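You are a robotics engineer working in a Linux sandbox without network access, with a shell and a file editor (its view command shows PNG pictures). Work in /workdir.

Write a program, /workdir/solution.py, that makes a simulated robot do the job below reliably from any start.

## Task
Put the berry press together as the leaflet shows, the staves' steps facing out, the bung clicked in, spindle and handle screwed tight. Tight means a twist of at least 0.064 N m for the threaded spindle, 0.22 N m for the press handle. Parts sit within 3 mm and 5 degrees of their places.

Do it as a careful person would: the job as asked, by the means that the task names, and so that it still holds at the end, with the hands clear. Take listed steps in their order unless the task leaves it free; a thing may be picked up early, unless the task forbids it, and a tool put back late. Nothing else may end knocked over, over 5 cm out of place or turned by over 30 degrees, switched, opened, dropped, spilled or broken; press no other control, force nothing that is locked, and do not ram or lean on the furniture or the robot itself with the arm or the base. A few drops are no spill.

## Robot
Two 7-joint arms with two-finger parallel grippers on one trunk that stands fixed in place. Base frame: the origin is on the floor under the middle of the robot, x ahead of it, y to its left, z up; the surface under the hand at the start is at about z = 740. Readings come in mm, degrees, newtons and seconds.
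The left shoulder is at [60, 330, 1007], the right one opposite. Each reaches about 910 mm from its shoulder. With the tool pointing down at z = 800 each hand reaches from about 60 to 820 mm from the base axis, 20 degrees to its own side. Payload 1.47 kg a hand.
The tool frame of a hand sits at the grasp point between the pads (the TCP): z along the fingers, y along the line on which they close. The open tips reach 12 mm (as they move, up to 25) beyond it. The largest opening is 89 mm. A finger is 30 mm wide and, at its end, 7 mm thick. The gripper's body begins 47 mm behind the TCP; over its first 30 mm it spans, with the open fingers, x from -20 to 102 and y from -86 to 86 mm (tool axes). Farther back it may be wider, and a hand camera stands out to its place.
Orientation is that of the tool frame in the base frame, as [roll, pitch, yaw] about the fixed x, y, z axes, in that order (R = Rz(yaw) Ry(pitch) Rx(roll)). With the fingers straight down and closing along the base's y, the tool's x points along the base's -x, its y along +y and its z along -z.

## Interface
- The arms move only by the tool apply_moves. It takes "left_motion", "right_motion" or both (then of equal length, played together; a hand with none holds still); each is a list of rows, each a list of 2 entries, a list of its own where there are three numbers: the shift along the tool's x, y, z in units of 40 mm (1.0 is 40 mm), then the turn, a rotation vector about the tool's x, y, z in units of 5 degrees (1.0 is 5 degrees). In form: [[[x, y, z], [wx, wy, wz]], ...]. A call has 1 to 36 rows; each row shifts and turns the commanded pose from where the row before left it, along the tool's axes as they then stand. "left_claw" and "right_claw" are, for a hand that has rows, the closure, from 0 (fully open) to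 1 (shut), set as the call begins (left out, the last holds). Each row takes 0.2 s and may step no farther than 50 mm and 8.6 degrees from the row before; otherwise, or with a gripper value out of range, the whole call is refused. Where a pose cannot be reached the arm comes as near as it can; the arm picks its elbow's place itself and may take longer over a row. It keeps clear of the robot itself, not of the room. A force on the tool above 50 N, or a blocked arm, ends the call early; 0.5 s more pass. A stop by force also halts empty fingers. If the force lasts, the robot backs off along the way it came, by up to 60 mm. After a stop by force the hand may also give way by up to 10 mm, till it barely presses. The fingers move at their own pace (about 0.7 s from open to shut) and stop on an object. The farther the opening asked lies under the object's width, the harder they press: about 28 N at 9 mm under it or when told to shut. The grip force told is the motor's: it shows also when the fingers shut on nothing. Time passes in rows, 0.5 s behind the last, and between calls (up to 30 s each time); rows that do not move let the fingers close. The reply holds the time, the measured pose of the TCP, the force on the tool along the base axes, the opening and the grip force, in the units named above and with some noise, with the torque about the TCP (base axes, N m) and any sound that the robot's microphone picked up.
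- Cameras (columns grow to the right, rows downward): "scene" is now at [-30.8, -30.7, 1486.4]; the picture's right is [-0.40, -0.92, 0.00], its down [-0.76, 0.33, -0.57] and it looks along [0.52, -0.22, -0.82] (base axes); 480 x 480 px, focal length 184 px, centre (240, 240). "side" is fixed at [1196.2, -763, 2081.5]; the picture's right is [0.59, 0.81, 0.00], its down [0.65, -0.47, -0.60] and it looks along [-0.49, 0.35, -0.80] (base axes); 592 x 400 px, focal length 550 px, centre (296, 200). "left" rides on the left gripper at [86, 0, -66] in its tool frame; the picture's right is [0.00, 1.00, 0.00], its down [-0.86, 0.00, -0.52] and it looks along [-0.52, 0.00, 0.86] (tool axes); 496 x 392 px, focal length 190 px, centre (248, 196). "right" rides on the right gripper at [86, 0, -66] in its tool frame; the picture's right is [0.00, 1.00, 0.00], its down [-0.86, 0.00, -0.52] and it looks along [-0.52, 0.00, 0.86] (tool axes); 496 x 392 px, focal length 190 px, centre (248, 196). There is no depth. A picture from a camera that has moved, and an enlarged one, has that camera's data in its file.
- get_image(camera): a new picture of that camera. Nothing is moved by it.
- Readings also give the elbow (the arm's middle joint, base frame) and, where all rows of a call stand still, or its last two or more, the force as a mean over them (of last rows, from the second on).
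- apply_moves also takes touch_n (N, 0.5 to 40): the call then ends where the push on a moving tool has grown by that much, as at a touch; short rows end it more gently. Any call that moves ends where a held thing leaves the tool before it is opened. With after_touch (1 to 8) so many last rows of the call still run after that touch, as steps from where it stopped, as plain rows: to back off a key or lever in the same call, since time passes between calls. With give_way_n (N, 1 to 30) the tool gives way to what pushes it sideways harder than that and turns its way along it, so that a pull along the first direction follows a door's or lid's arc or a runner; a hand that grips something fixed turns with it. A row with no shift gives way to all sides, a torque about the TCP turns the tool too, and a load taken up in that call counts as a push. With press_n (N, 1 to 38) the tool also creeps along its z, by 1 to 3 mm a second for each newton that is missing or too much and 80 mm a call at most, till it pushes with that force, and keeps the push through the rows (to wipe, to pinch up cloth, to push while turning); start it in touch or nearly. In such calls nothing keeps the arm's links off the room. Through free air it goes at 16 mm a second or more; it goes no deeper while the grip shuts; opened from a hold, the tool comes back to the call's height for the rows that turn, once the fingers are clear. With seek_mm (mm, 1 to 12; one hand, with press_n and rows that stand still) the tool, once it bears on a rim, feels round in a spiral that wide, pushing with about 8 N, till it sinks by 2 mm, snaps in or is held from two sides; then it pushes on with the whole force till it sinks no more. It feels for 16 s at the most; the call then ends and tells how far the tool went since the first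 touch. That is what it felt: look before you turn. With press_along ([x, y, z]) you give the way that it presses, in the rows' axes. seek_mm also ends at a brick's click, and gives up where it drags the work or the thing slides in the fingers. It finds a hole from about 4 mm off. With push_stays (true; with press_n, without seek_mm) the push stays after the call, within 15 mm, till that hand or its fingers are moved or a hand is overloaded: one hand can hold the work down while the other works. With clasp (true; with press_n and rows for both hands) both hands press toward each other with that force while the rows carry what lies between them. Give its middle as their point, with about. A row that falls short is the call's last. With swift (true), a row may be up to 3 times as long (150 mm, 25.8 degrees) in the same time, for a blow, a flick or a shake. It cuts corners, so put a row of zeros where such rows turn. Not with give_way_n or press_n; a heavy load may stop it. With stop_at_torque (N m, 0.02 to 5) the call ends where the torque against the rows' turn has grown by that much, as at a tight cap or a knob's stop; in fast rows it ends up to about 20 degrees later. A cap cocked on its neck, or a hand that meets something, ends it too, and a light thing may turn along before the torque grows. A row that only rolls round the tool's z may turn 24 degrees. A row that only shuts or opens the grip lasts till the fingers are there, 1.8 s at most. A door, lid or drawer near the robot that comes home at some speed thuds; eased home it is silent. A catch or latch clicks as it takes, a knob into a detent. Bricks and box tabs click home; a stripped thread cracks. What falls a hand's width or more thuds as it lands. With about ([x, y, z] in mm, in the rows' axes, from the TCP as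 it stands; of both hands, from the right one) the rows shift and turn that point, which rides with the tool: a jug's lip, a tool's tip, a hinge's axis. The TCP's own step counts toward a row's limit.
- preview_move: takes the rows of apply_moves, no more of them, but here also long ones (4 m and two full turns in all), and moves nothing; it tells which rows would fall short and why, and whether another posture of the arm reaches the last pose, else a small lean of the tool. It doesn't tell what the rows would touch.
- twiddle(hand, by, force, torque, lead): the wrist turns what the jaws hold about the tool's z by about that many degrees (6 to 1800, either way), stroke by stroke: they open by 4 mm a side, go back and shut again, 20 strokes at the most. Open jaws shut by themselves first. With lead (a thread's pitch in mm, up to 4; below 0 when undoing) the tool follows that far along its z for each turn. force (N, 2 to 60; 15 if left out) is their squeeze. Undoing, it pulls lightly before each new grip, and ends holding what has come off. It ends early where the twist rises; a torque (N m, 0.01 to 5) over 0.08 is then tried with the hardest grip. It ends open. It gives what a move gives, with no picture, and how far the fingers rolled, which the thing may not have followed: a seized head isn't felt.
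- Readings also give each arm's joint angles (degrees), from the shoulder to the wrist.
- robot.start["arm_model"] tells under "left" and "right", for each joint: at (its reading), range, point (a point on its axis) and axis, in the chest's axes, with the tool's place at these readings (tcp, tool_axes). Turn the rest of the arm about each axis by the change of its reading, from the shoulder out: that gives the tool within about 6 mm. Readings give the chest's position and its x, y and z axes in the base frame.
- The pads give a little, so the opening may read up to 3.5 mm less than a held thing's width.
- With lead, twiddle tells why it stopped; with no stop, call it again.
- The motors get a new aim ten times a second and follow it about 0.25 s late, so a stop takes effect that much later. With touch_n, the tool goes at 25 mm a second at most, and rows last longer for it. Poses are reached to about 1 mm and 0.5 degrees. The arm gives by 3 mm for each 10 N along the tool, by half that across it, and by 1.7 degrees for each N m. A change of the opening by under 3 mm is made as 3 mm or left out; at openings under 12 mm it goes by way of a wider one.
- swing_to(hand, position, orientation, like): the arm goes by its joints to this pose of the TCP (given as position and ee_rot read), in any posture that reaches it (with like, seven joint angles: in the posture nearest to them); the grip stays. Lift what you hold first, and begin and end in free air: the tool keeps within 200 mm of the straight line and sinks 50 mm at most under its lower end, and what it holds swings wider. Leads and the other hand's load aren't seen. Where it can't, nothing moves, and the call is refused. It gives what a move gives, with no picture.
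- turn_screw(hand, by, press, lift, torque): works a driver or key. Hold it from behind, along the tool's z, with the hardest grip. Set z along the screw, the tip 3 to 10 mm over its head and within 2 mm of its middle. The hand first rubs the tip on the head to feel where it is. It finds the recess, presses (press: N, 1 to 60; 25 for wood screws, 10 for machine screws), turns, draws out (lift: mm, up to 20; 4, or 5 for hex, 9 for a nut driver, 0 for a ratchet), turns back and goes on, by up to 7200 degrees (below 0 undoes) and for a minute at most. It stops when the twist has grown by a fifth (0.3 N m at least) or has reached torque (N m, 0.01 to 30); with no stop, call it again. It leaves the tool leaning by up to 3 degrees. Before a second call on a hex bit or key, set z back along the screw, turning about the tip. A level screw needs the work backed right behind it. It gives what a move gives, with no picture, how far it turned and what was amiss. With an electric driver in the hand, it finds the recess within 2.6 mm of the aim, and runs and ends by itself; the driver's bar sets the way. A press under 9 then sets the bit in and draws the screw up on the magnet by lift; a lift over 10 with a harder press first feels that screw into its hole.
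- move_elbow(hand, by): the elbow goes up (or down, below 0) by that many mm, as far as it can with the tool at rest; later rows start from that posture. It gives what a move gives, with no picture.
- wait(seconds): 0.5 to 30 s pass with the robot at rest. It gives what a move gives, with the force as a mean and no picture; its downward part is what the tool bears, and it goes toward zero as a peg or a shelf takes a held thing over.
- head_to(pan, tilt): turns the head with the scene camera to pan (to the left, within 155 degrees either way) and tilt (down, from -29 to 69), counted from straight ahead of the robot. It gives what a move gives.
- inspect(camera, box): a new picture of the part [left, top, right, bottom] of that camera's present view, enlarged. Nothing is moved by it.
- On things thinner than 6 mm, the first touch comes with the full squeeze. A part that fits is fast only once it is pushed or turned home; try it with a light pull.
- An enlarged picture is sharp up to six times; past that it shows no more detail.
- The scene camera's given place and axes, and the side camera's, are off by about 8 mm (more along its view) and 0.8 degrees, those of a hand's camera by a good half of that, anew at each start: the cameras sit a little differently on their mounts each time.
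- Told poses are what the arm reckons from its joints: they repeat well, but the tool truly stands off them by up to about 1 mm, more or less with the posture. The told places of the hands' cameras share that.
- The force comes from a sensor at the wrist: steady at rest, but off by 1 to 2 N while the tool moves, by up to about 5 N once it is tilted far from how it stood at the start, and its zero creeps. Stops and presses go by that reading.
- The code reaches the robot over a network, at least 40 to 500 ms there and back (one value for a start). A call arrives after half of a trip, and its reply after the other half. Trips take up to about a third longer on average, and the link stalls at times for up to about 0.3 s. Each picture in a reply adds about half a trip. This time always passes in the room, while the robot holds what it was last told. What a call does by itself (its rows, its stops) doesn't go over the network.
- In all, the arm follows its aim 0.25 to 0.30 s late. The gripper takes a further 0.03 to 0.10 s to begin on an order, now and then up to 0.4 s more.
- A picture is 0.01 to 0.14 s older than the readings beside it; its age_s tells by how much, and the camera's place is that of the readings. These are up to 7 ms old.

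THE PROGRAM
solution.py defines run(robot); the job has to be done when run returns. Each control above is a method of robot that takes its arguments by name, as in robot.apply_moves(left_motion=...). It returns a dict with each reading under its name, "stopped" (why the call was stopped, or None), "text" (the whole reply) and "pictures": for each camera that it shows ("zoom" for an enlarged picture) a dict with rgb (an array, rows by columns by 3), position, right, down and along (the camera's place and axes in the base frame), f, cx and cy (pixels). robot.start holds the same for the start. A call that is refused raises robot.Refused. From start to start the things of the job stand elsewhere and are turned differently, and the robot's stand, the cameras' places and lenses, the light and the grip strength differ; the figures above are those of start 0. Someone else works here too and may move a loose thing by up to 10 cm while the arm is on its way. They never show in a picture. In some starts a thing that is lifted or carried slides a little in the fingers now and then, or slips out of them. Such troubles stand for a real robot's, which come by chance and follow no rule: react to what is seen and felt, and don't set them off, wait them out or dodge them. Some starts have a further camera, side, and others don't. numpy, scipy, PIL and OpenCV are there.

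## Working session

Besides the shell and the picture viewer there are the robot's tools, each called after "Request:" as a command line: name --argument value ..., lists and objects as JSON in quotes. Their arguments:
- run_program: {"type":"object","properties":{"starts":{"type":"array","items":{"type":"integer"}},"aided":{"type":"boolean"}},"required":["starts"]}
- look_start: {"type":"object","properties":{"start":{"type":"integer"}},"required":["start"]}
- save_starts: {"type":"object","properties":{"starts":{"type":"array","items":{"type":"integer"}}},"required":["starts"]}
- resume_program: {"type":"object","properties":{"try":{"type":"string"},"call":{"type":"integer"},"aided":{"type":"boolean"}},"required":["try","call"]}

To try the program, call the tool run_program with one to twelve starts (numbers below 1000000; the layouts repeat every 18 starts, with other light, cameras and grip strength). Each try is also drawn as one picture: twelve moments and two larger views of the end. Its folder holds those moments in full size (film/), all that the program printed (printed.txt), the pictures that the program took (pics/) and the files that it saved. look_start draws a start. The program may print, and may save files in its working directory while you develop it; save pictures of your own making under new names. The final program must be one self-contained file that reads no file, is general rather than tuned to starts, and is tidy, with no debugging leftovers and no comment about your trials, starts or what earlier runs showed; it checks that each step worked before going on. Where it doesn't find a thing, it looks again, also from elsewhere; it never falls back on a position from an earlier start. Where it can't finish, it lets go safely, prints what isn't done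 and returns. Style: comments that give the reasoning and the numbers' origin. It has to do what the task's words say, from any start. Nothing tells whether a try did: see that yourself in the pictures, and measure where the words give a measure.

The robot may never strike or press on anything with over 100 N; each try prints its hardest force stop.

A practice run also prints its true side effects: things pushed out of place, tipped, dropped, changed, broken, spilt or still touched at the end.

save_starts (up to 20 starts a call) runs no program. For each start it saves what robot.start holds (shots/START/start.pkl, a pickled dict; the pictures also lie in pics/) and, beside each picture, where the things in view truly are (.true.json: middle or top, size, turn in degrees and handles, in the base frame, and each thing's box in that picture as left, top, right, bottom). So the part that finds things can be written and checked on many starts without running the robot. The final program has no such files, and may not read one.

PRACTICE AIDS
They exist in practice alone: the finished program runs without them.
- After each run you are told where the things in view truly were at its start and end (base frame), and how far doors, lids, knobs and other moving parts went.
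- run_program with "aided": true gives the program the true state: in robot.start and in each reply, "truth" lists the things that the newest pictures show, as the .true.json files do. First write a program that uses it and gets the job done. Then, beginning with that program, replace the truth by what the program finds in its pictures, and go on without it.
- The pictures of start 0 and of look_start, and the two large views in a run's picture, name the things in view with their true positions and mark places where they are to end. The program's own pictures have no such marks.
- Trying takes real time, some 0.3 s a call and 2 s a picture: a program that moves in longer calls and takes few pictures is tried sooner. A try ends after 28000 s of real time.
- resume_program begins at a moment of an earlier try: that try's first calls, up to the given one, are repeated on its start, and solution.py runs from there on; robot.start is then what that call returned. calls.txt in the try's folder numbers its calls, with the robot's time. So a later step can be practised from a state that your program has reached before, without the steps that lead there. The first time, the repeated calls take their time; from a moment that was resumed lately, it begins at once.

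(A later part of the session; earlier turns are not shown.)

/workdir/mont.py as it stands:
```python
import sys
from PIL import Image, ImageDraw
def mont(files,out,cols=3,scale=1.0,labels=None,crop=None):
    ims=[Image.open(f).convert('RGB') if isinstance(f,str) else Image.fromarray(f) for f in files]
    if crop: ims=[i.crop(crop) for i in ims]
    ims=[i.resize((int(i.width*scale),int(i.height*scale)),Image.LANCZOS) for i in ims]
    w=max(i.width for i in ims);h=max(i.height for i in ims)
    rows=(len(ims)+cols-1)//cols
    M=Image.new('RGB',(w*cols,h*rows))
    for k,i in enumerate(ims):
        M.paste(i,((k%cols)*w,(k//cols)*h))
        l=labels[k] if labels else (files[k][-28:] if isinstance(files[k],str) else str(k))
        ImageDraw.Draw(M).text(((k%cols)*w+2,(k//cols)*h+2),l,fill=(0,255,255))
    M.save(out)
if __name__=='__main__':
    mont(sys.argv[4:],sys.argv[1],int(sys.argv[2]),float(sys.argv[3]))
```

```bash
cd /workdir && ls -la && cat lib0.py
```

```text
total 2808
drwxr-xr-x  6 agent agent    4096 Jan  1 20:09 .
drwxr-xr-x 22 root  root     4096 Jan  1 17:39 ..
-rw-r--r--  1 agent agent     678 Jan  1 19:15 base.pkl
-rw-r--r--  1 agent agent    4208 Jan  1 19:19 lib0.py
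-rw-r--r--  1 agent agent 1594849 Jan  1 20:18 m.png
-rw-r--r--  1 agent agent 1178827 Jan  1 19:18 m2.png
-rw-r--r--  1 agent agent    1190 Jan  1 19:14 m_base.py
-rw-r--r--  1 agent agent     457 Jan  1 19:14 m_base2.py
-rw-r--r--  1 agent agent    2031 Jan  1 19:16 m_left.py
-rw-r--r--  1 agent agent     880 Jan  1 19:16 m_left2.py
-rw-r--r--  1 agent agent    2183 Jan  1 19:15 m_parts.py
-rw-r--r--  1 agent agent     640 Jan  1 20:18 main0.py
-rw-r--r--  1 agent agent    5784 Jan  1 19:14 meas.py
-rw-r--r--  1 agent agent     828 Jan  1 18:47 mont.py
drwxr-xr-x  2 agent agent    4096 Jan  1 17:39 pics
-rwxr-xr-x  1 agent agent     165 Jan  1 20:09 pr.sh
-rw-r--r--  1 agent agent     525 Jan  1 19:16 rack.pkl
-rw-r--r--  1 agent agent    1436 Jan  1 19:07 reach.py
drwxr-xr-x 13 agent agent    4096 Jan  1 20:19 runs
drwxr-xr-x 20 agent agent    4096 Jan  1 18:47 shots
-rw-r--r--  1 agent agent    4848 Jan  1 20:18 solution.py
drwxr-xr-x  3 agent agent    4096 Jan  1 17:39 start0
import numpy as np, pickle
from scipy.spatial.transform import Rotation as Rot
def Rz(d): return Rot.from_euler('z',d,degrees=True).as_matrix()
def Ry(d): return Rot.from_euler('y',d,degrees=True).as_matrix()
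def Rx(d): return Rot.from_euler('x',d,degrees=True).as_matrix()
DOWN=np.diag([-1.,1,-1])
def down(yaw=0,tilt=0): return Rz(yaw)@DOWN@Ry(tilt)
CAMP=np.array([86.,0,-66])
CAMR=np.array([[0,1,0],[-.8556,0,-.5176],[-.5176,0,.8556]]).T
SHOTS=[]
class Arm:
    def __init__(s,robot,side):
        s.r=robot;s.side=side;s.take(robot.start);s.tilt=0
        j7=robot.start[side+'_joint angles'][6]
        y=np.degrees(np.arctan2(-s.mR[0,1],s.mR[1,1]))
        want=s.az(s.mp)+180+(j7 if side=='left' else -j7)
        s.yaw=y+360*round((want-y)/360)
    def az(s,p): return np.degrees(np.arctan2(p[1]-(330 if s.side=='left' else -330),p[0]-60))
    def take(s,rep):
        s.rep=rep
        s.mp=np.array(rep[s.side+'_position'],float);s.mR=Rot.from_euler('xyz',rep[s.side+'_ee_rot'],degrees=True).as_matrix()
        s.f=np.array(rep[s.side+'_force']);s.w=rep[s.side+'_gripper_width']
    def call(s,rows,claw=None,**kw):
        for i in range(0,len(rows),36):
            a={s.side+'_motion':rows[i:i+36]}
            if claw is not None:a[s.side+'_claw']=claw
            rep=s.r.apply_moves(**a,**kw);s.take(rep)
            if rep['stopped']:break
        return rep
    def go(s,p,yaw=None,tilt=None,claw=None,step=45,astep=8,quiet=False,**kw):
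        p=np.array(p,float);yaw=s.yaw if yaw is None else yaw;tilt=s.tilt if tilt is None else tilt
        n=max(1,int(np.ceil(max(np.linalg.norm(p-s.mp)/step,np.hypot(yaw-s.yaw,tilt-s.tilt)/astep))))
        rows=[];pk,Rk=s.mp,s.mR
        for k in range(1,n+1):
            q=s.mp+(p-s.mp)*k/n;Q=down(s.yaw+(yaw-s.yaw)*k/n,s.tilt+(tilt-s.tilt)*k/n)
            rv=Rot.from_matrix(Rk.T@Q).as_rotvec(degrees=True)
            rv*=min(1,8.5/max(1e-9,np.linalg.norm(rv)))
            rows.append([(Rk.T@(q-pk)/40).tolist(),(rv/5).tolist()]);pk,Rk=q,Rk@Rot.from_rotvec(rv,degrees=True).as_matrix()
        rep=s.call(rows,claw,**kw);s.yaw,s.tilt=yaw,tilt
        if not quiet: print(s.side[0],p.round(1),round(yaw),round(tilt),'err',(s.mp-p).round(1),Rot.from_matrix(s.mR@down(yaw,tilt).T).as_rotvec(degrees=True).round(1),'f',s.f,'w',s.w,rep['stopped'],np.round(rep[s.side+'_joint angles']).astype(int).tolist())
        return rep
    def zoom(s,P,radius,tag=''):
        q=(s.mR@CAMR).T@(np.array(P)-s.mp-s.mR@CAMP);u=248+190*q[0]/q[2];v=196+190*q[1]/q[2]
        h=min(196,max(33,190*radius/q[2]));w=h*496/392
        u=np.clip(u,w,496-w);v=np.clip(v,h,392-h)
        rep=s.r.inspect(camera=s.side,box=[int(round(u-w)),int(round(v-h)),int(round(u+w)),int(round(v+h))])
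        SHOTS.append(dict(rep['pictures']['zoom'],tag=tag,side=s.side,tcp=s.mp,R=s.mR,w=s.w,truth=rep.get('truth')))
        return rep
    def view(s,P,yaw,tilt,dist,radius,tag='',off=0):
        R=down(yaw,tilt);d=R@CAMR@np.array([0,-np.sin(np.radians(off)),np.cos(np.radians(off))])
        s.go(np.array(P)-d*dist-R@CAMP,yaw,tilt)
        return s.zoom(P,radius,tag)
def dump(): pickle.dump(SHOTS,open('shots.pkl','wb'))
def say(rep,a):
    ex=[l for l in rep['text'].split('\n') if not l.startswith(('time','left_','right_','chest','head pan'))]
    print('   ',a.mp,'f',a.f,'t',rep[a.side+'_torque'],'w',a.w,rep[a.side+'_gripper_force'],' | '.join(ex)[:420])
def grip(a,w):
    rep=a.call([[[0,0,0],[0,0,0]]],claw=float(np.clip(1-w/88.8,0,1)));say(rep,a);return rep
def exact(a,p,yaw=None,tilt=None,**kw):
    a.go(p,yaw,tilt,quiet=True,**kw)
    for _ in range(2):
        if np.linalg.norm(a.mp-p)>.5: a.go(p,quiet=True)
    print('   exact err',(a.mp-p).round(1))
def touch(a,dz,n=4,step=3,**kw):
    rep=a.go(a.mp+[0,0,-dz],step=step,touch_n=n,quiet=True,**kw);say(rep,a);return rep
def press(a,n,rows=5,**kw):
    rep=a.call([[[0,0,0],[0,0,0]]]*rows,press_n=n,**kw);say(rep,a);return rep
def up(a,dz,**kw): return a.go(a.mp+[0,0,dz],quiet=True,**kw)
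def U(d): return np.array([np.cos(np.radians(d)),np.sin(np.radians(d)),0])
Z=np.array([0,0,1.])
def tr(rep,name): print('   truth',[(t['centre'],t['yaw'],t['tilt']) for t in rep.get('truth') or [] if name in t['name']])
```

```bash
cd /workdir && cat meas.py && cat m_base.py && cat main0.py
```

```text
"""dev tool: multi-view edge fit with free dimensions"""
import numpy as np,cv2,pickle
from scipy.spatial.transform import Rotation as Rot
from scipy.optimize import least_squares
from mont import *
def rv(v): return Rot.from_rotvec(np.asarray(v,float),degrees=True).as_matrix()
class Sh:
    def __init__(s): s.P=[];s.T=[];s.sol=[];s.rounds=[]
    def line(s,a,b,n=6,R=np.eye(3)):
        a=R@np.array(a,float);b=R@np.array(b,float);t=(np.arange(n)+1)/(n+1)
        s.P.append(a+(b-a)*t[:,None]);s.T.append(np.tile((b-a)/np.linalg.norm(b-a),(n,1)))
    def circle(s,c,r,n=36,R=np.eye(3)):
        a=np.arange(n)*2*np.pi/n
        s.P.append((np.array(c)+r*np.c_[np.cos(a),np.sin(a),0*a])@R.T);s.T.append(np.c_[-np.sin(a),np.cos(a),0*a]@R.T)
    def boxsolid(s,lo,hi,R=np.eye(3)):
        s.sol.append((np.r_[np.eye(3),-np.eye(3)]@R.T,np.r_[hi,-np.array(lo)]))
    def box(s,lo,hi,n=6,R=np.eye(3),bottom=True):
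        s.boxsolid(lo,hi,R)
        c=[(lo[0],lo[1]),(hi[0],lo[1]),(hi[0],hi[1]),(lo[0],hi[1])]
        for i in range(4):
            a,b=c[i],c[(i+1)%4]
            s.line((*a,hi[2]),(*b,hi[2]),n,R);s.line((*a,lo[2]),(*a,hi[2]),n,R)
            if bottom:s.line((*a,lo[2]),(*b,lo[2]),n,R)
    def cyl(s,c,r,z0,z1,R=np.eye(3),top=True,bottom=True,n=36,r1=None):
        a=np.arange(24)*2*np.pi/24;A=np.r_[np.c_[np.cos(a),np.sin(a),0*a],[[0,0,1],[0,0,-1]]]
        s.sol.append((A@R.T,np.r_[min(r,r1 or r)*.99+A[:24,:2]@np.array(c,float),z1,-z0]))
        if top:s.circle((*c,z1),r1 or r,n,R)
        if bottom:s.circle((*c,z0),r,n,R)
        s.rounds.append((R@np.array([*c,z0]),R@np.array([*c,z1]),r,r1 or r))
    def pts(s,eye):
        P=list(s.P);T=list(s.T)
        for a,b,r0,r1 in s.rounds:
            u=(b-a)/np.linalg.norm(b-a);e=eye-a;e=e-u*(e@u);d=np.linalg.norm(e);e/=d;w=np.cross(u,e)
            t=(np.arange(6)[:,None]+1)/7;r=r0+(r1-r0)*t;c=np.minimum(r/d,1)
            for sg in(1,-1):
                P.append(a+(b-a)*t+r*(e*c+sg*w*np.sqrt(1-c*c)));T.append(np.tile(u,(6,1)))
        return np.concatenate(P),np.concatenate(T)
    def seen(s,P,eye):
        ok=np.ones(len(P),bool);D=eye-P
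        for A,b in s.sol:
            num=b-0.25-P@A.T;den=D@A.T;t=num/np.where(abs(den)<1e-9,1e-9,den)
            ok&=~(np.maximum(np.where(den<0,t,-9).max(1),0)<np.minimum(np.where(den>=0,t,9).min(1),1))
        return ok
def cam(v,m):
    R=np.c_[v['right'],v['down'],v['along']]
    return v['position']+R@m[:3],R@rv(m[3:6])
def proj(v,m,P):
    p,R=cam(v,m);q=(P-p)@R
    return np.c_[v['cx']+v['f']*q[:,0]/q[:,2],v['cy']+v['f']*q[:,1]/q[:,2]]
OFF=0.5
def profiles(v,uv,nrm,reach):
    if 'g' not in v: v['g']=cv2.GaussianBlur(np.sqrt(v['rgb'].astype(np.float32)+4)*16,(0,0),0.8)
    s=np.arange(-reach-1,reach+1.01,0.5);tan=np.c_[-nrm[:,1],nrm[:,0]];acc=0
    for k in(-3,-1.5,0,1.5,3):
        X=(uv[:,None]+k*tan[:,None]+s[None,:,None]*nrm[:,None]-OFF).astype(np.float32)
        acc=acc+cv2.remap(v['g'],X[...,0],X[...,1],cv2.INTER_CUBIC,borderMode=cv2.BORDER_REPLICATE)/5
    return s[1:-1],np.linalg.norm(acc[:,2:]-acc[:,:-2],axis=2)
def place(d): return rv([0,0,d['yaw']]),np.array([d['x'],d['y'],d['z']])
def world(model,d,v,m,vis=False):
    sh=model(d);R,t=place(d);eye=R.T@(cam(v,m)[0]-t);P,T=sh.pts(eye)
    if vis: return P@R.T+t,T@R.T,sh.seen(P,eye)
    return P@R.T+t
def match(model,d,v,m,reach,shift=False):
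    P,T,ok=world(model,d,v,m,True);uv=proj(v,m,P);tn=proj(v,m,P+T*.1)-uv;tn/=np.linalg.norm(tn,axis=1)[:,None];n=np.c_[tn[:,1],-tn[:,0]]
    h,w=v['rgb'].shape[:2];ok&=(uv[:,0]>5)&(uv[:,0]<w-5)&(uv[:,1]>5)&(uv[:,1]<h-5)
    if shift:
        s,g=profiles(v,uv,n,shift*1.5);g=np.minimum(g,8)[ok]
        sh=np.stack(np.meshgrid(*[np.arange(-shift,shift+1)]*2),-1).reshape(-1,2)
        idx=np.clip(np.round((sh@n[ok].T-s[0])*2).astype(int),0,len(s)-1)
        uv=uv+sh[g[np.arange(len(g))[None],idx].sum(1).argmax()]
    s,g=profiles(v,uv,n,reach);pk=(g[:,1:-1]>=g[:,:-2])&(g[:,1:-1]>g[:,2:])
    sc=pk*g[:,1:-1]*np.exp(-.5*(s[1:-1]/(reach*.6))**2);k=sc.argmax(1)+1;i=np.arange(len(k))
    a,b,c=g[i,k-1],g[i,k],g[i,k+1];o=s[k]+.25*(a-c)/np.minimum(a-2*b+c,-1e-6)
    ok&=(sc.max(1)>0)&(b>2)
    return ok,uv+n*o[:,None],n,np.minimum(b/10,1)
def fit(model,d,free,views,m,fitm=False,reaches=(6,4,3,2,2),shift=0):
    d=dict(d);m=np.array(m,float)
    for it,r in enumerate(reaches):
        M=[match(model,d,v,m,r,shift if it==0 else 0) for v in views]
        def res(x):
            dd=dict(d,**dict(zip(free,x)));mm=x[len(free):] if fitm else m
            sh=model(dd);R,t=place(dd);out=[]
            for v,(ok,q,n,w) in zip(views,M):
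                P=sh.pts(R.T@(cam(v,mm)[0]-t))[0]@R.T+t
                out.append((((proj(v,mm,P)-q)*n).sum(1)*np.sqrt(w))[ok])
            return np.concatenate(out+[0.05*(x[:len(free)]-x0[:len(free)])])
        x0=np.r_[[d[k] for k in free],m if fitm else []]
        o=least_squares(res,x0,loss='soft_l1',f_scale=.5,max_nfev=12,diff_step=None)
        d.update(zip(free,o.x))
        if fitm:m=o.x[len(free):]
    print({k:round(float(d[k]),2) for k in free},'m',m.round(2),'med',np.median(abs(o.fun)).round(2),len(o.fun))
    return d,m
def draw(model,d,v,m,sc=1.0):
    P,T,ok=world(model,d,v,m,True);im=cv2.resize(v['rgb'],None,fx=sc,fy=sc,interpolation=cv2.INTER_CUBIC)
    for u,w in (proj(v,m,P)[ok]*sc).astype(int):
        if 0<=u<im.shape[1] and 0<=w<im.shape[0]: im[w,u]=(0,255,0);im[max(w-1,0),u]=(0,255,0);im[w,max(u-1,0)]=(0,255,0)
    return im
def tri(obs,m):
    A=np.zeros((3,3));b=np.zeros(3);L=[]
    for v,u,w in obs:
        p,R=cam(v,m);r=R@np.array([(u-v['cx'])/v['f'],(w-v['cy'])/v['f'],1]);r/=np.linalg.norm(r);Q=np.eye(3)-np.outer(r,r);A+=Q;b+=Q@p;L.append((Q,p))
    X=np.linalg.solve(A,b);return X.round(1),[round(float(np.linalg.norm(Q@(X-p))),1) for Q,p in L]
from meas import *
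S=pickle.load(open('runs/006_start0/shots.pkl','rb'));B=[s for s in S if s['tag']=='base']
def base(d):
    s=Sh()
    for k in range(10):
        R=rv([0,0,18+36*k])
        for g in(1,-1): s.line((49,g*d['hw'],d['zw']),(61,g*d['hw'],d['zw']),4,R)
        s.line((d['ao'],-20,d['zo']),(d['ao'],20,d['zo']),6,R)
        R=rv([0,0,36*k]);s.line((d['rw'],-6,d['zw']),(d['rw'],6,d['zw']),3,R)
    s.cyl((0,0),d['rb'],10,d['zb'],bottom=False,n=24);s.circle((0,0,d['zb']),d['rh'],16)
    s.circle((0,0,d['zr']),d['ro'],60);s.circle((0,0,d['zr2']),d['ri'],60)
    s.circle((d['bx'],0,d['bz']),d['bro'],16);s.circle((d['bx'],0,d['bz']),d['bri'],16)
    s.cyl((0,0),62,0,d['zw']-1,top=False,bottom=False);s.rounds.pop()
    return s
d=dict(x=455,y=-254,z=740,yaw=180,hw=12.5,zw=32,ao=66,zo=33,rw=64.4,rb=9.5,zb=45,rh=4.3,zr=22,zr2=22,ro=100,ri=96,bx=83,bz=14,bro=9.5,bri=6.3)
if __name__=='__main__':
    d,m=fit(base,d,['x','y','yaw','zw','zo','zb','zr','zr2'],B,np.zeros(6),True,(5,4),shift=25)
    d,m=fit(base,d,[k for k in d if k!='z'],B,m,True,(8,6,4,3,2,2))
    pickle.dump((d,m),open('base.pkl','wb'))
    mont([draw(base,d,B[i],m) for i in (2,4,10,13,16,14)],'m.png',3)
B=np.array([454.7,-250.0,740]);BY=180.1
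def run(robot):
    R=Arm(robot,'right')
    press(R,5)
    rep=R.call([[[0,0,0],[0,0,4]]]*9,press_n=5,stop_at_torque=0.15);say(rep,R)
    grip(R,38);up(R,16.0)
    for k in range(12):
        rep=robot.twiddle(hand='right',by=720,force=20,torque=0.28,lead=1.75);R.take(rep);say(rep,R)
        if 'stopped' in rep['text']: break
    R.zoom(B+140*Z,60,'handle')
    grip(R,0)
    for k in range(40):
        rep=R.call([[[0,0,0],[0,0,.4]]]+[[[0,0,0],[0,0,0]]]*2);print(k,rep['right_torque'][2],rep['right_ee_rot'][2],'crack' in rep['text'],end='; ')
        if 'crack' in rep['text']:break
    dump()
```

```bash
cd /workdir
cat m_parts.py m_left.py m_left2.py mont.py pr.sh reach.py; ls runs runs/012* shots/0 shots/0/pics
```

```text
from meas import *
S=pickle.load(open('runs/006_start0/shots.pkl','rb'));V=lambda t:[s for s in S if s['tag']==t]
_,m=pickle.load(open('base.pkl','rb'))
def plate(d):
    s=Sh();s.cyl((0,0),d['r'],0,d['h'],n=48);s.box((-d['l'],-d['w'],d['h']),(d['l'],d['w'],d['H']));s.circle((0,0,d['H']),d['rh'],24);return s
def washer(d):
    s=Sh();s.cyl((0,0),d['r'],0,d['h']);s.circle((0,0,d['h']),d['rh'],24);return s
def holder(d):
    s=Sh();s.cyl((0,0),d['r'],0,d['h']);s.cyl((d['sx'],d['sy']),d['rs'],d['h'],d['h2'],top=False,bottom=False);s.circle((d['tx'],d['ty'],d['H']),d['rt'],24);return s
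def handle(d):
    s=Sh();s.cyl((0,0),d['r'],0,d['h']);s.circle((0,0,d['h']),d['rh'],24)
    for g in(90,-90):
        R=rv([0,g,0]);c=(-np.sign(g)*d['za'],0)
        s.cyl(c,d['ra'],14,40,R,top=False,bottom=False);s.cyl(c,d['rk'],d['l']-8,d['l']-3,R,top=False,bottom=False)
        s.line((np.sign(g)*d['l'],-3,d['za']),(np.sign(g)*d['l'],3,d['za']),3)
    return s
def hoop(d):
    s=Sh()
    for r in('ri','ro'):
        for z in(0,d['h']): s.circle((0,0,z),d[r],60)
    for k in range(36): s.boxsolid((d['ri']+.1,-5.1,0),(d['ro']-.1,5.1,d['h']),rv([0,0,k*10]))
    for g in(0,180): s.box((d['ro'],-d['w'],d['z0']),(d['l'],d['w'],d['z1']),5,rv([0,0,g]))
    return s
out=[]
for name,model,d,sh in (('plate',plate,dict(x=309,y=-425,z=740,yaw=-85,r=40.5,h=16,l=35,w=15,H=34,rh=10.3),0),
    ('washer',washer,dict(x=401,y=-401,z=740,yaw=0,r=21,h=11,rh=6.8),0),
    ('spindle',holder,dict(x=385,y=-549,z=740,yaw=0,r=24,h=30,sx=0,sy=0,rs=5.7,h2=105,tx=0,ty=0,H=117,rt=4.5),0),
    ('handle',handle,dict(x=299,y=-612,z=740,yaw=84,r=13,h=26,rh=5.7,za=17,ra=5,rk=7,l=53),25),
    ('hoop',hoop,dict(x=601,y=-513,z=740,yaw=4,ri=57.5,ro=60.5,h=14,l=88,w=8,z0=1,z1=17),0)):
    print(name)
    d,_=fit(model,d,['x','y','yaw'],V(name),m,False,(8,6),shift=sh)
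    d,_=fit(model,d,[k for k in d if k!='z'],V(name),m,False,(8,6,4,3,2,2))
    out+=[draw(model,d,V(name)[i],m) for i in(1,)]
out.append(draw(handle,d if 0 else dict(x=0,y=0,z=0,yaw=0,r=1,h=1,rh=1,za=1,ra=1,rk=1,l=50),V('washer')[0],m))
mont(out[:5],'m.png',3)
mont([s['rgb'] for t in ('rack','stave','bung') for s in V(t)[:4]],'m2.png',4,0.8)
from meas import *
S=pickle.load(open('runs/006_start0/shots.pkl','rb'));V=lambda t:[s for s in S if s['tag']==t]
def stave(s,d,ox,oy):
    o=np.array([ox,oy,0]);w=d['w'];t=d['t']
    s.boxsolid(o+(-t,-w,6),o+(t,w,d['zs']));s.boxsolid(o+(-t,-w,6),o+(d['xs'],w,d['zc']));s.boxsolid(o+(-t,-w,6),o+(d['xt'],w,d['H']))
    pr=[(t,d['h']),(t,d['zs']),(d['xs'],d['zs']),(d['xs'],d['zc']),(d['xt'],d['H']),(-t,d['H']),(-t,d['h'])]
    for (a,b),(c,e),n in zip(pr,pr[1:],(5,2,3,2,2,6)):
        for g in(w,-w): s.line(o+(a,g,b),o+(c,g,e),n)
    for a,b in pr[1:-1]: s.line(o+(a,-w,b),o+(a,w,b),3)
def rack(d):
    s=Sh();s.box((-d['a'],-d['b'],0),(d['a'],d['b'],d['h']),14)
    for i in(-25,25):
        for j in range(-2,3): stave(s,d,i,54*j)
    return s
def block(d):
    s=Sh();s.box((-d['l'],-d['w'],0),(d['l'],d['w'],d['H']));s.circle((0,0,d['H']),d['rh'],24);return s
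def stand(d):
    s=Sh();s.cyl((0,0),d['r'],0,d['h']);s.circle((0,0,d['h']),d['rh'],24);return s
if __name__=='__main__':
    d=dict(x=520,y=30,z=740,yaw=180,a=48,b=135,h=26,w=12,t=7.5,zs=87,xs=2,zc=104,xt=-1.5,H=111)
    W=V('rack')+V('stave')
    d,m=fit(rack,d,['x','y','yaw'],W,np.zeros(6),True,(5,4),shift=25)
    d,m=fit(rack,d,[k for k in d if k not in('z',)],W,m,True,(8,6,4,3,2,2))
    pickle.dump((d,m),open('rack.pkl','wb'))
    out=[draw(rack,d,W[i],m) for i in(0,6,8)]
    for name,model,d in(('block',block,dict(x=388,y=-16,z=740,yaw=-5,l=34,w=15,H=34,rh=7)),('stand',stand,dict(x=297,y=-140,z=740,yaw=0,r=20,h=10,rh=7))):
        d,_=fit(model,d,['x','y','yaw'],V(name),m,False,(8,6),shift=40)
        d,_=fit(model,d,[k for k in d if k!='z'],V(name),m,False,(12,8,6,4,3,2,2))
        out.append(draw(model,d,V(name)[1],m))
    # bung, ortho view on the plane of its axis
    v=V('bung')[4];g=np.arange(-30,30,.15);X,Y=np.meshgrid(333+g,-80+g);P=np.c_[X.ravel(),Y.ravel(),0*X.ravel()+749.5];uv=(proj(v,m,P)-.5).astype(np.float32).reshape(400,400,2)
    o=cv2.remap(v['rgb'],uv[...,0],uv[...,1],cv2.INTER_CUBIC);out.append(o)
    mont(out,'m.png',3)
from m_left import *
d,m=pickle.load(open('rack.pkl','rb'));W=V('rack')+V('stave')
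d.update(zc=103.5,xs=1.2)
d,m=fit(rack,d,[k for k in d if k not in('z',)],W,m,True,(3,2,2,1.5))
pickle.dump((d,m),open('rack.pkl','wb'))
def bung(d):
    s=Sh();R=rv([0,90,0]);c=(-d['zc'],0)
    s.cyl(c,d['rw'],-9,9,R,top=False,bottom=False)
    s.cyl(c,d['rf'],-d['a'],-d['a']+2,R,top=False)
    s.cyl(c,d['rp'],-d['p'],-d['a'],R,top=False)
    s.cyl(c,d['rk'],d['b']-4.5,d['b']-2,R,top=False,bottom=False)
    s.cyl(c,d['rk']-2,d['b']-2,d['b'],R,bottom=False);s.rounds.pop()
    return s
e=dict(x=334.3,y=-74.5,z=740,yaw=112,zc=8,rw=6.7,rf=8.2,a=16,p=21.5,rp=5.8,rk=8.2,b=16)
e,_=fit(bung,e,['x','y','yaw'],V('bung'),m,False,(10,8),shift=20)
e,_=fit(bung,e,[k for k in e if k not in('z','a')],V('bung'),m,False,(10,8,6,4,3))
mont([draw(bung,e,v,m)[60:330,100:400] for v in V('bung')],'m.png',5)
import sys
from PIL import Image, ImageDraw
def mont(files,out,cols=3,scale=1.0,labels=None,crop=None):
    ims=[Image.open(f).convert('RGB') if isinstance(f,str) else Image.fromarray(f) for f in files]
    if crop: ims=[i.crop(crop) for i in ims]
    ims=[i.resize((int(i.width*scale),int(i.height*scale)),Image.LANCZOS) for i in ims]
    w=max(i.width for i in ims);h=max(i.height for i in ims)
    rows=(len(ims)+cols-1)//cols
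    M=Image.new('RGB',(w*cols,h*rows))
    for k,i in enumerate(ims):
        M.paste(i,((k%cols)*w,(k//cols)*h))
        l=labels[k] if labels else (files[k][-28:] if isinstance(files[k],str) else str(k))
        ImageDraw.Draw(M).text(((k%cols)*w+2,(k//cols)*h+2),l,fill=(0,255,255))
    M.save(out)
if __name__=='__main__':
    mont(sys.argv[4:],sys.argv[1],int(sys.argv[2]),float(sys.argv[3]))
#!/bin/bash
d=${1:-$(ls -d runs/* | tail -1)}
sed 's/\(right\|left\) joints allow[^]]*\]//; s/stopped in row.*asked;.*got/TOUCH/' $d/printed.txt | cut -c1-${2:-230}
import pickle,json,glob,numpy as np,cv2
def ray(c,u,v,z):
    d=c['along']+c['right']*(u-c['cx'])/c['f']+c['down']*(v-c['cy'])/c['f']
    return c['position']+d*(z-c['position'][2])/d[2]
for s in range(18):
    st=pickle.load(open(f'shots/{s}/start.pkl','rb'))
    c=st['pictures']['right'];im=c['rgb'].astype(float)
    xs=np.arange(150,900,2.);ys=np.arange(-800,500,2.)
    X,Y=np.meshgrid(xs,ys,indexing='ij');P=np.stack([X,Y,0*X+755],-1)-c['position']
    z=P@c['along'];u=(P@c['right'])/z*c['f']+c['cx'];v=(P@c['down'])/z*c['f']+c['cy']
    o=cv2.remap(im.astype(np.float32),u.astype(np.float32),v.astype(np.float32),1)+3
    red=((o[...,0]/o[...,1]>1.35)&(o[...,1]/o[...,2]<1.25)).astype(np.float32)
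    k=np.zeros((101,101),np.float32);cv2.circle(k,(50,50),49,1,-1)
    sc=cv2.filter2D(red,-1,k);i,j=np.unravel_index(sc.argmax(),sc.shape);b=np.array([xs[i],ys[j]])
    d={}
    for f in glob.glob(f'shots/{s}/pics/*.true.json'):
        for t in json.load(open(f))['things']: d[(t['name'],tuple(t['centre']))]=t
    dR=lambda p:int(np.hypot(p[0]-60,p[1]+330));dL=lambda p:int(np.hypot(p[0]-60,p[1]-330))
    sv=sorted(dR(k[1]) for k in d if k[0]=='oak stave')
    print(s,'base',b,round(sc.max()/k.sum(),2),'R',dR(b),'L',dL(b),'stavesR',sv,'maxL',max(dL(k[1]) for k in d if k[0]=='oak stave'),'|',' '.join(f"{k[0].split()[-1][:3]} {dR(k[1])}"+(f"/{dL(k[1])}" if 'block' in k[0] else '') for k in sorted(d) if k[0]!='oak stave'))
runs:
002_start0
003_start0
004_start0
005_start0
006_start0
007_start0
008_start0
009_start0
010_start0
011_start0
012_start0

runs/012_start0:
calls.txt
film
film.png
pics
printed.txt
shots.pkl
solution.py

shots/0:
pics
start.pkl

shots/0/pics:
000_left.json
000_left.png
000_left.true.json
000_right.json
000_right.png
000_right.true.json
000_scene.json
000_scene.png
000_scene.true.json
000_side.json
000_side.png
000_side.true.json
```

View /workdir/start0/pics/000_side.png

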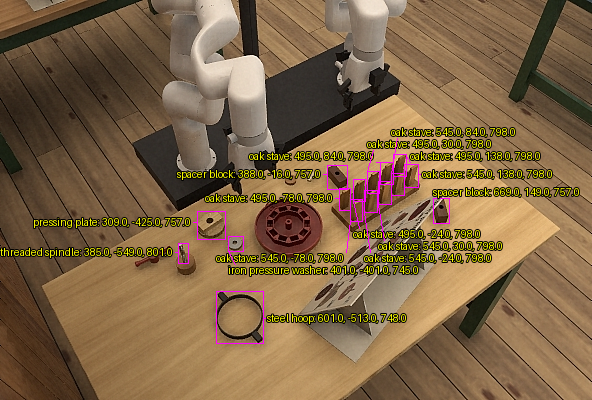

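View /workdir/start0/pics/000_scene.png

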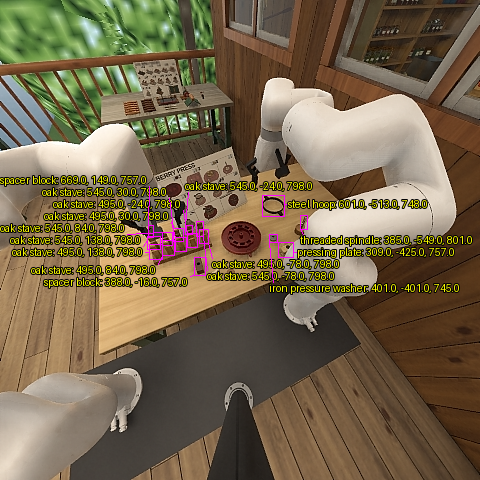

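```bash
cd /workdir && python3 mont.py m.png 3 1.0 shots/{1,4,6,9,12,15}/pics/000_right.png && python3 reach.py && cat shots/0/pics/000_right.true.json | head -c 1200
```

```text
0 base [ 454. -256.] 0.66 R 400 L 706 stavesR [502, 531, 546, 564, 573, 600, 604, 637, 638, 673] maxL 633 | was 348 pla 266 blo 454/476 blo 774/635 hoo 571 spi 391
1 base [ 456. -252.] 0.88 R 403 L 703 stavesR [410, 445, 451, 483, 496, 525, 541, 569, 589, 613] maxL 529 | was 510 pla 311 blo 396/384 blo 727/610 hoo 445 spi 451
2 base [ 552. -252.] 0.71 R 498 L 762 stavesR [600, 611, 625, 645, 650, 659, 669, 673, 691, 713] maxL 724 | was 414 pla 412 blo 498/533 blo 810/560 hoo 588 spi 599
3 base [ 504. -252.] 0.87 R 450 L 732 stavesR [534, 566, 576, 601, 606, 639, 639, 675, 679, 713] maxL 654 | was 334 pla 267 blo 418/416 blo 569/464 hoo 525 spi 547
4 base [ 506. -156.] 0.82 R 478 L 659 stavesR [664, 686, 710, 710, 731, 739, 754, 770, 781, 810] maxL 640 | was 311 pla 353 blo 495/409 blo 626/733 hoo 504 spi 420
5 base [ 512. -298.] 0.91 R 453 L 773 stavesR [533, 560, 578, 591, 603, 624, 631, 661, 663, 698] maxL 679 | was 317 pla 387 blo 468/577 blo 751/707 hoo 540 spi 573
6 base [ 606. -150.] 0.91 R 574 L 726 stavesR [700, 725, 746, 753, 769, 784, 795, 817, 824, 856] maxL 670 | was 392 pla 459 blo 388/693 blo 700/441 hoo 666 spi 638
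7 base [ 506. -152.] 0.91 R 480 L 656 stavesR [634, 663, 678, 696, 705, 731, 736, 768, 769, 805] maxL 672 | was 361 pla 329 blo 575/346 blo 486/422 hoo 481 spi 452
8 base [ 506. -202.] 0.89 R 464 L 694 stavesR [590, 609, 633, 637, 655, 660, 677, 690, 703, 732] maxL 629 | was 601 pla 308 blo 425/431 blo 745/640 hoo 603 spi 455
9 base [ 558. -154.] 0.93 R 528 L 694 stavesR [680, 702, 726, 729, 748, 758, 772, 790, 799, 830] maxL 680 | was 416 pla 627 blo 610/516 blo 745/458 hoo 583 spi 502
10 base [ 462. -298.] 0.94 R 403 L 745 stavesR [520, 534, 553, 568, 577, 581, 599, 605, 622, 647] maxL 690 | was 664 pla 361 blo 358/439 blo 470/510 hoo 507 spi 484
11 base [ 458. -200.] 0.87 R 418 L 662 stavesR [518, 553, 560, 592, 603, 633, 649, 676, 695, 721] maxL 581 | was 225 pla 322 blo 479/366 blo 754/435 hoo 529 spi 350
12 base [ 560. -200.] 0.93 R 516 L 728 stavesR [609, 646, 649, 683, 691, 723, 734, 764, 777, 807] maxL 639 | was 622 pla 339 blo 534/400 blo 645/474 hoo 752 spi 590
13 base [ 464. -202.] 0.89 R 423 L 668 stavesR [522, 554, 564, 590, 594, 627, 629, 664, 669, 703] maxL 531 | was 303 pla 344 blo 458/332 blo 225/639 hoo 493 spi 401
14 base [ 458. -194.] 0.91 R 420 L 658 stavesR [560, 596, 597, 633, 638, 671, 681, 713, 725, 754] maxL 596 | was 346 pla 323 blo 549/285 blo 500/480 hoo 493 spi 535
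15 base [562. -98.] 0.78 R 553 L 659 stavesR [654, 687, 696, 727, 739, 769, 784, 813, 829, 856] maxL 625 | was 413 pla 331 blo 740/411 blo 938/598 hoo 539 spi 584
16 base [ 452. -200.] 0.8 R 412 L 659 stavesR [570, 607, 608, 643, 647, 681, 689, 721, 732, 763] maxL 598 | was 441 pla 229 blo 559/320 blo 497/411 hoo 455 spi 278
17 base [ 464. -206.] 0.88 R 422 L 671 stavesR [496, 532, 536, 570, 578, 610, 623, 652, 668, 695] maxL 558 | was 385 pla 264 blo 539/272 blo 731/411 hoo 623 spi 472
{"time_s": 0.0, "things": [{"name": "oak stave", "centre": [495.0, 138.0, 798.0], "size": [15.0, 24.0, 105.0], "yaw": 180.0, "tilt": 0, "foot_top_z": [746.0, 851.0], "box": [487, 148, 496, 154]}, {"name": "oak stave", "centre": [495.0, 84.0, 798.0], "size": [15.0, 24.0, 105.0], "yaw": 180.0, "tilt": 0, "foot_top_z": [746.0, 851.0], "box": [460, 147, 496, 168]}, {"name": "oak stave", "centre": [495.0, 30.0, 798.0], "size": [15.0, 24.0, 105.0], "yaw": 180.0, "tilt": 0, "foot_top_z": [746.0, 851.0], "box": [432, 147, 490, 172]}, {"name": "oak stave", "centre": [495.0, -24.0, 798.0], "size": [15.0, 24.0, 105.0], "yaw": 180.0, "tilt": 0, "foot_top_z": [746.0, 851.0], "box": [405, 147, 456, 172]}, {"name": "oak stave", "centre": [495.0, -78.0, 798.0], "size": [15.0, 24.0, 105.0], "yaw": 180.0, "tilt": 0, "foot_top_z": [746.0, 851.0], "box": [377, 147, 423, 171]}, {"name": "oak stave", "centre": [545.0, 138.0, 798.0], "size": [15.0, 24.0, 105.0], "yaw": 180.0, "tilt": 0, "foot_top_z": [746.0, 851.0], "box": [471, 172, 496, 189]}, {"name": "oak stave", "centre": [545.0, 84.0, 798.0], "size": [15.0, 24.0, 105.0], "yaw": 180.0, "tilt": 0, "foot_top_z": [746.0, 851.0], "box": [445, 171, 496, 
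```

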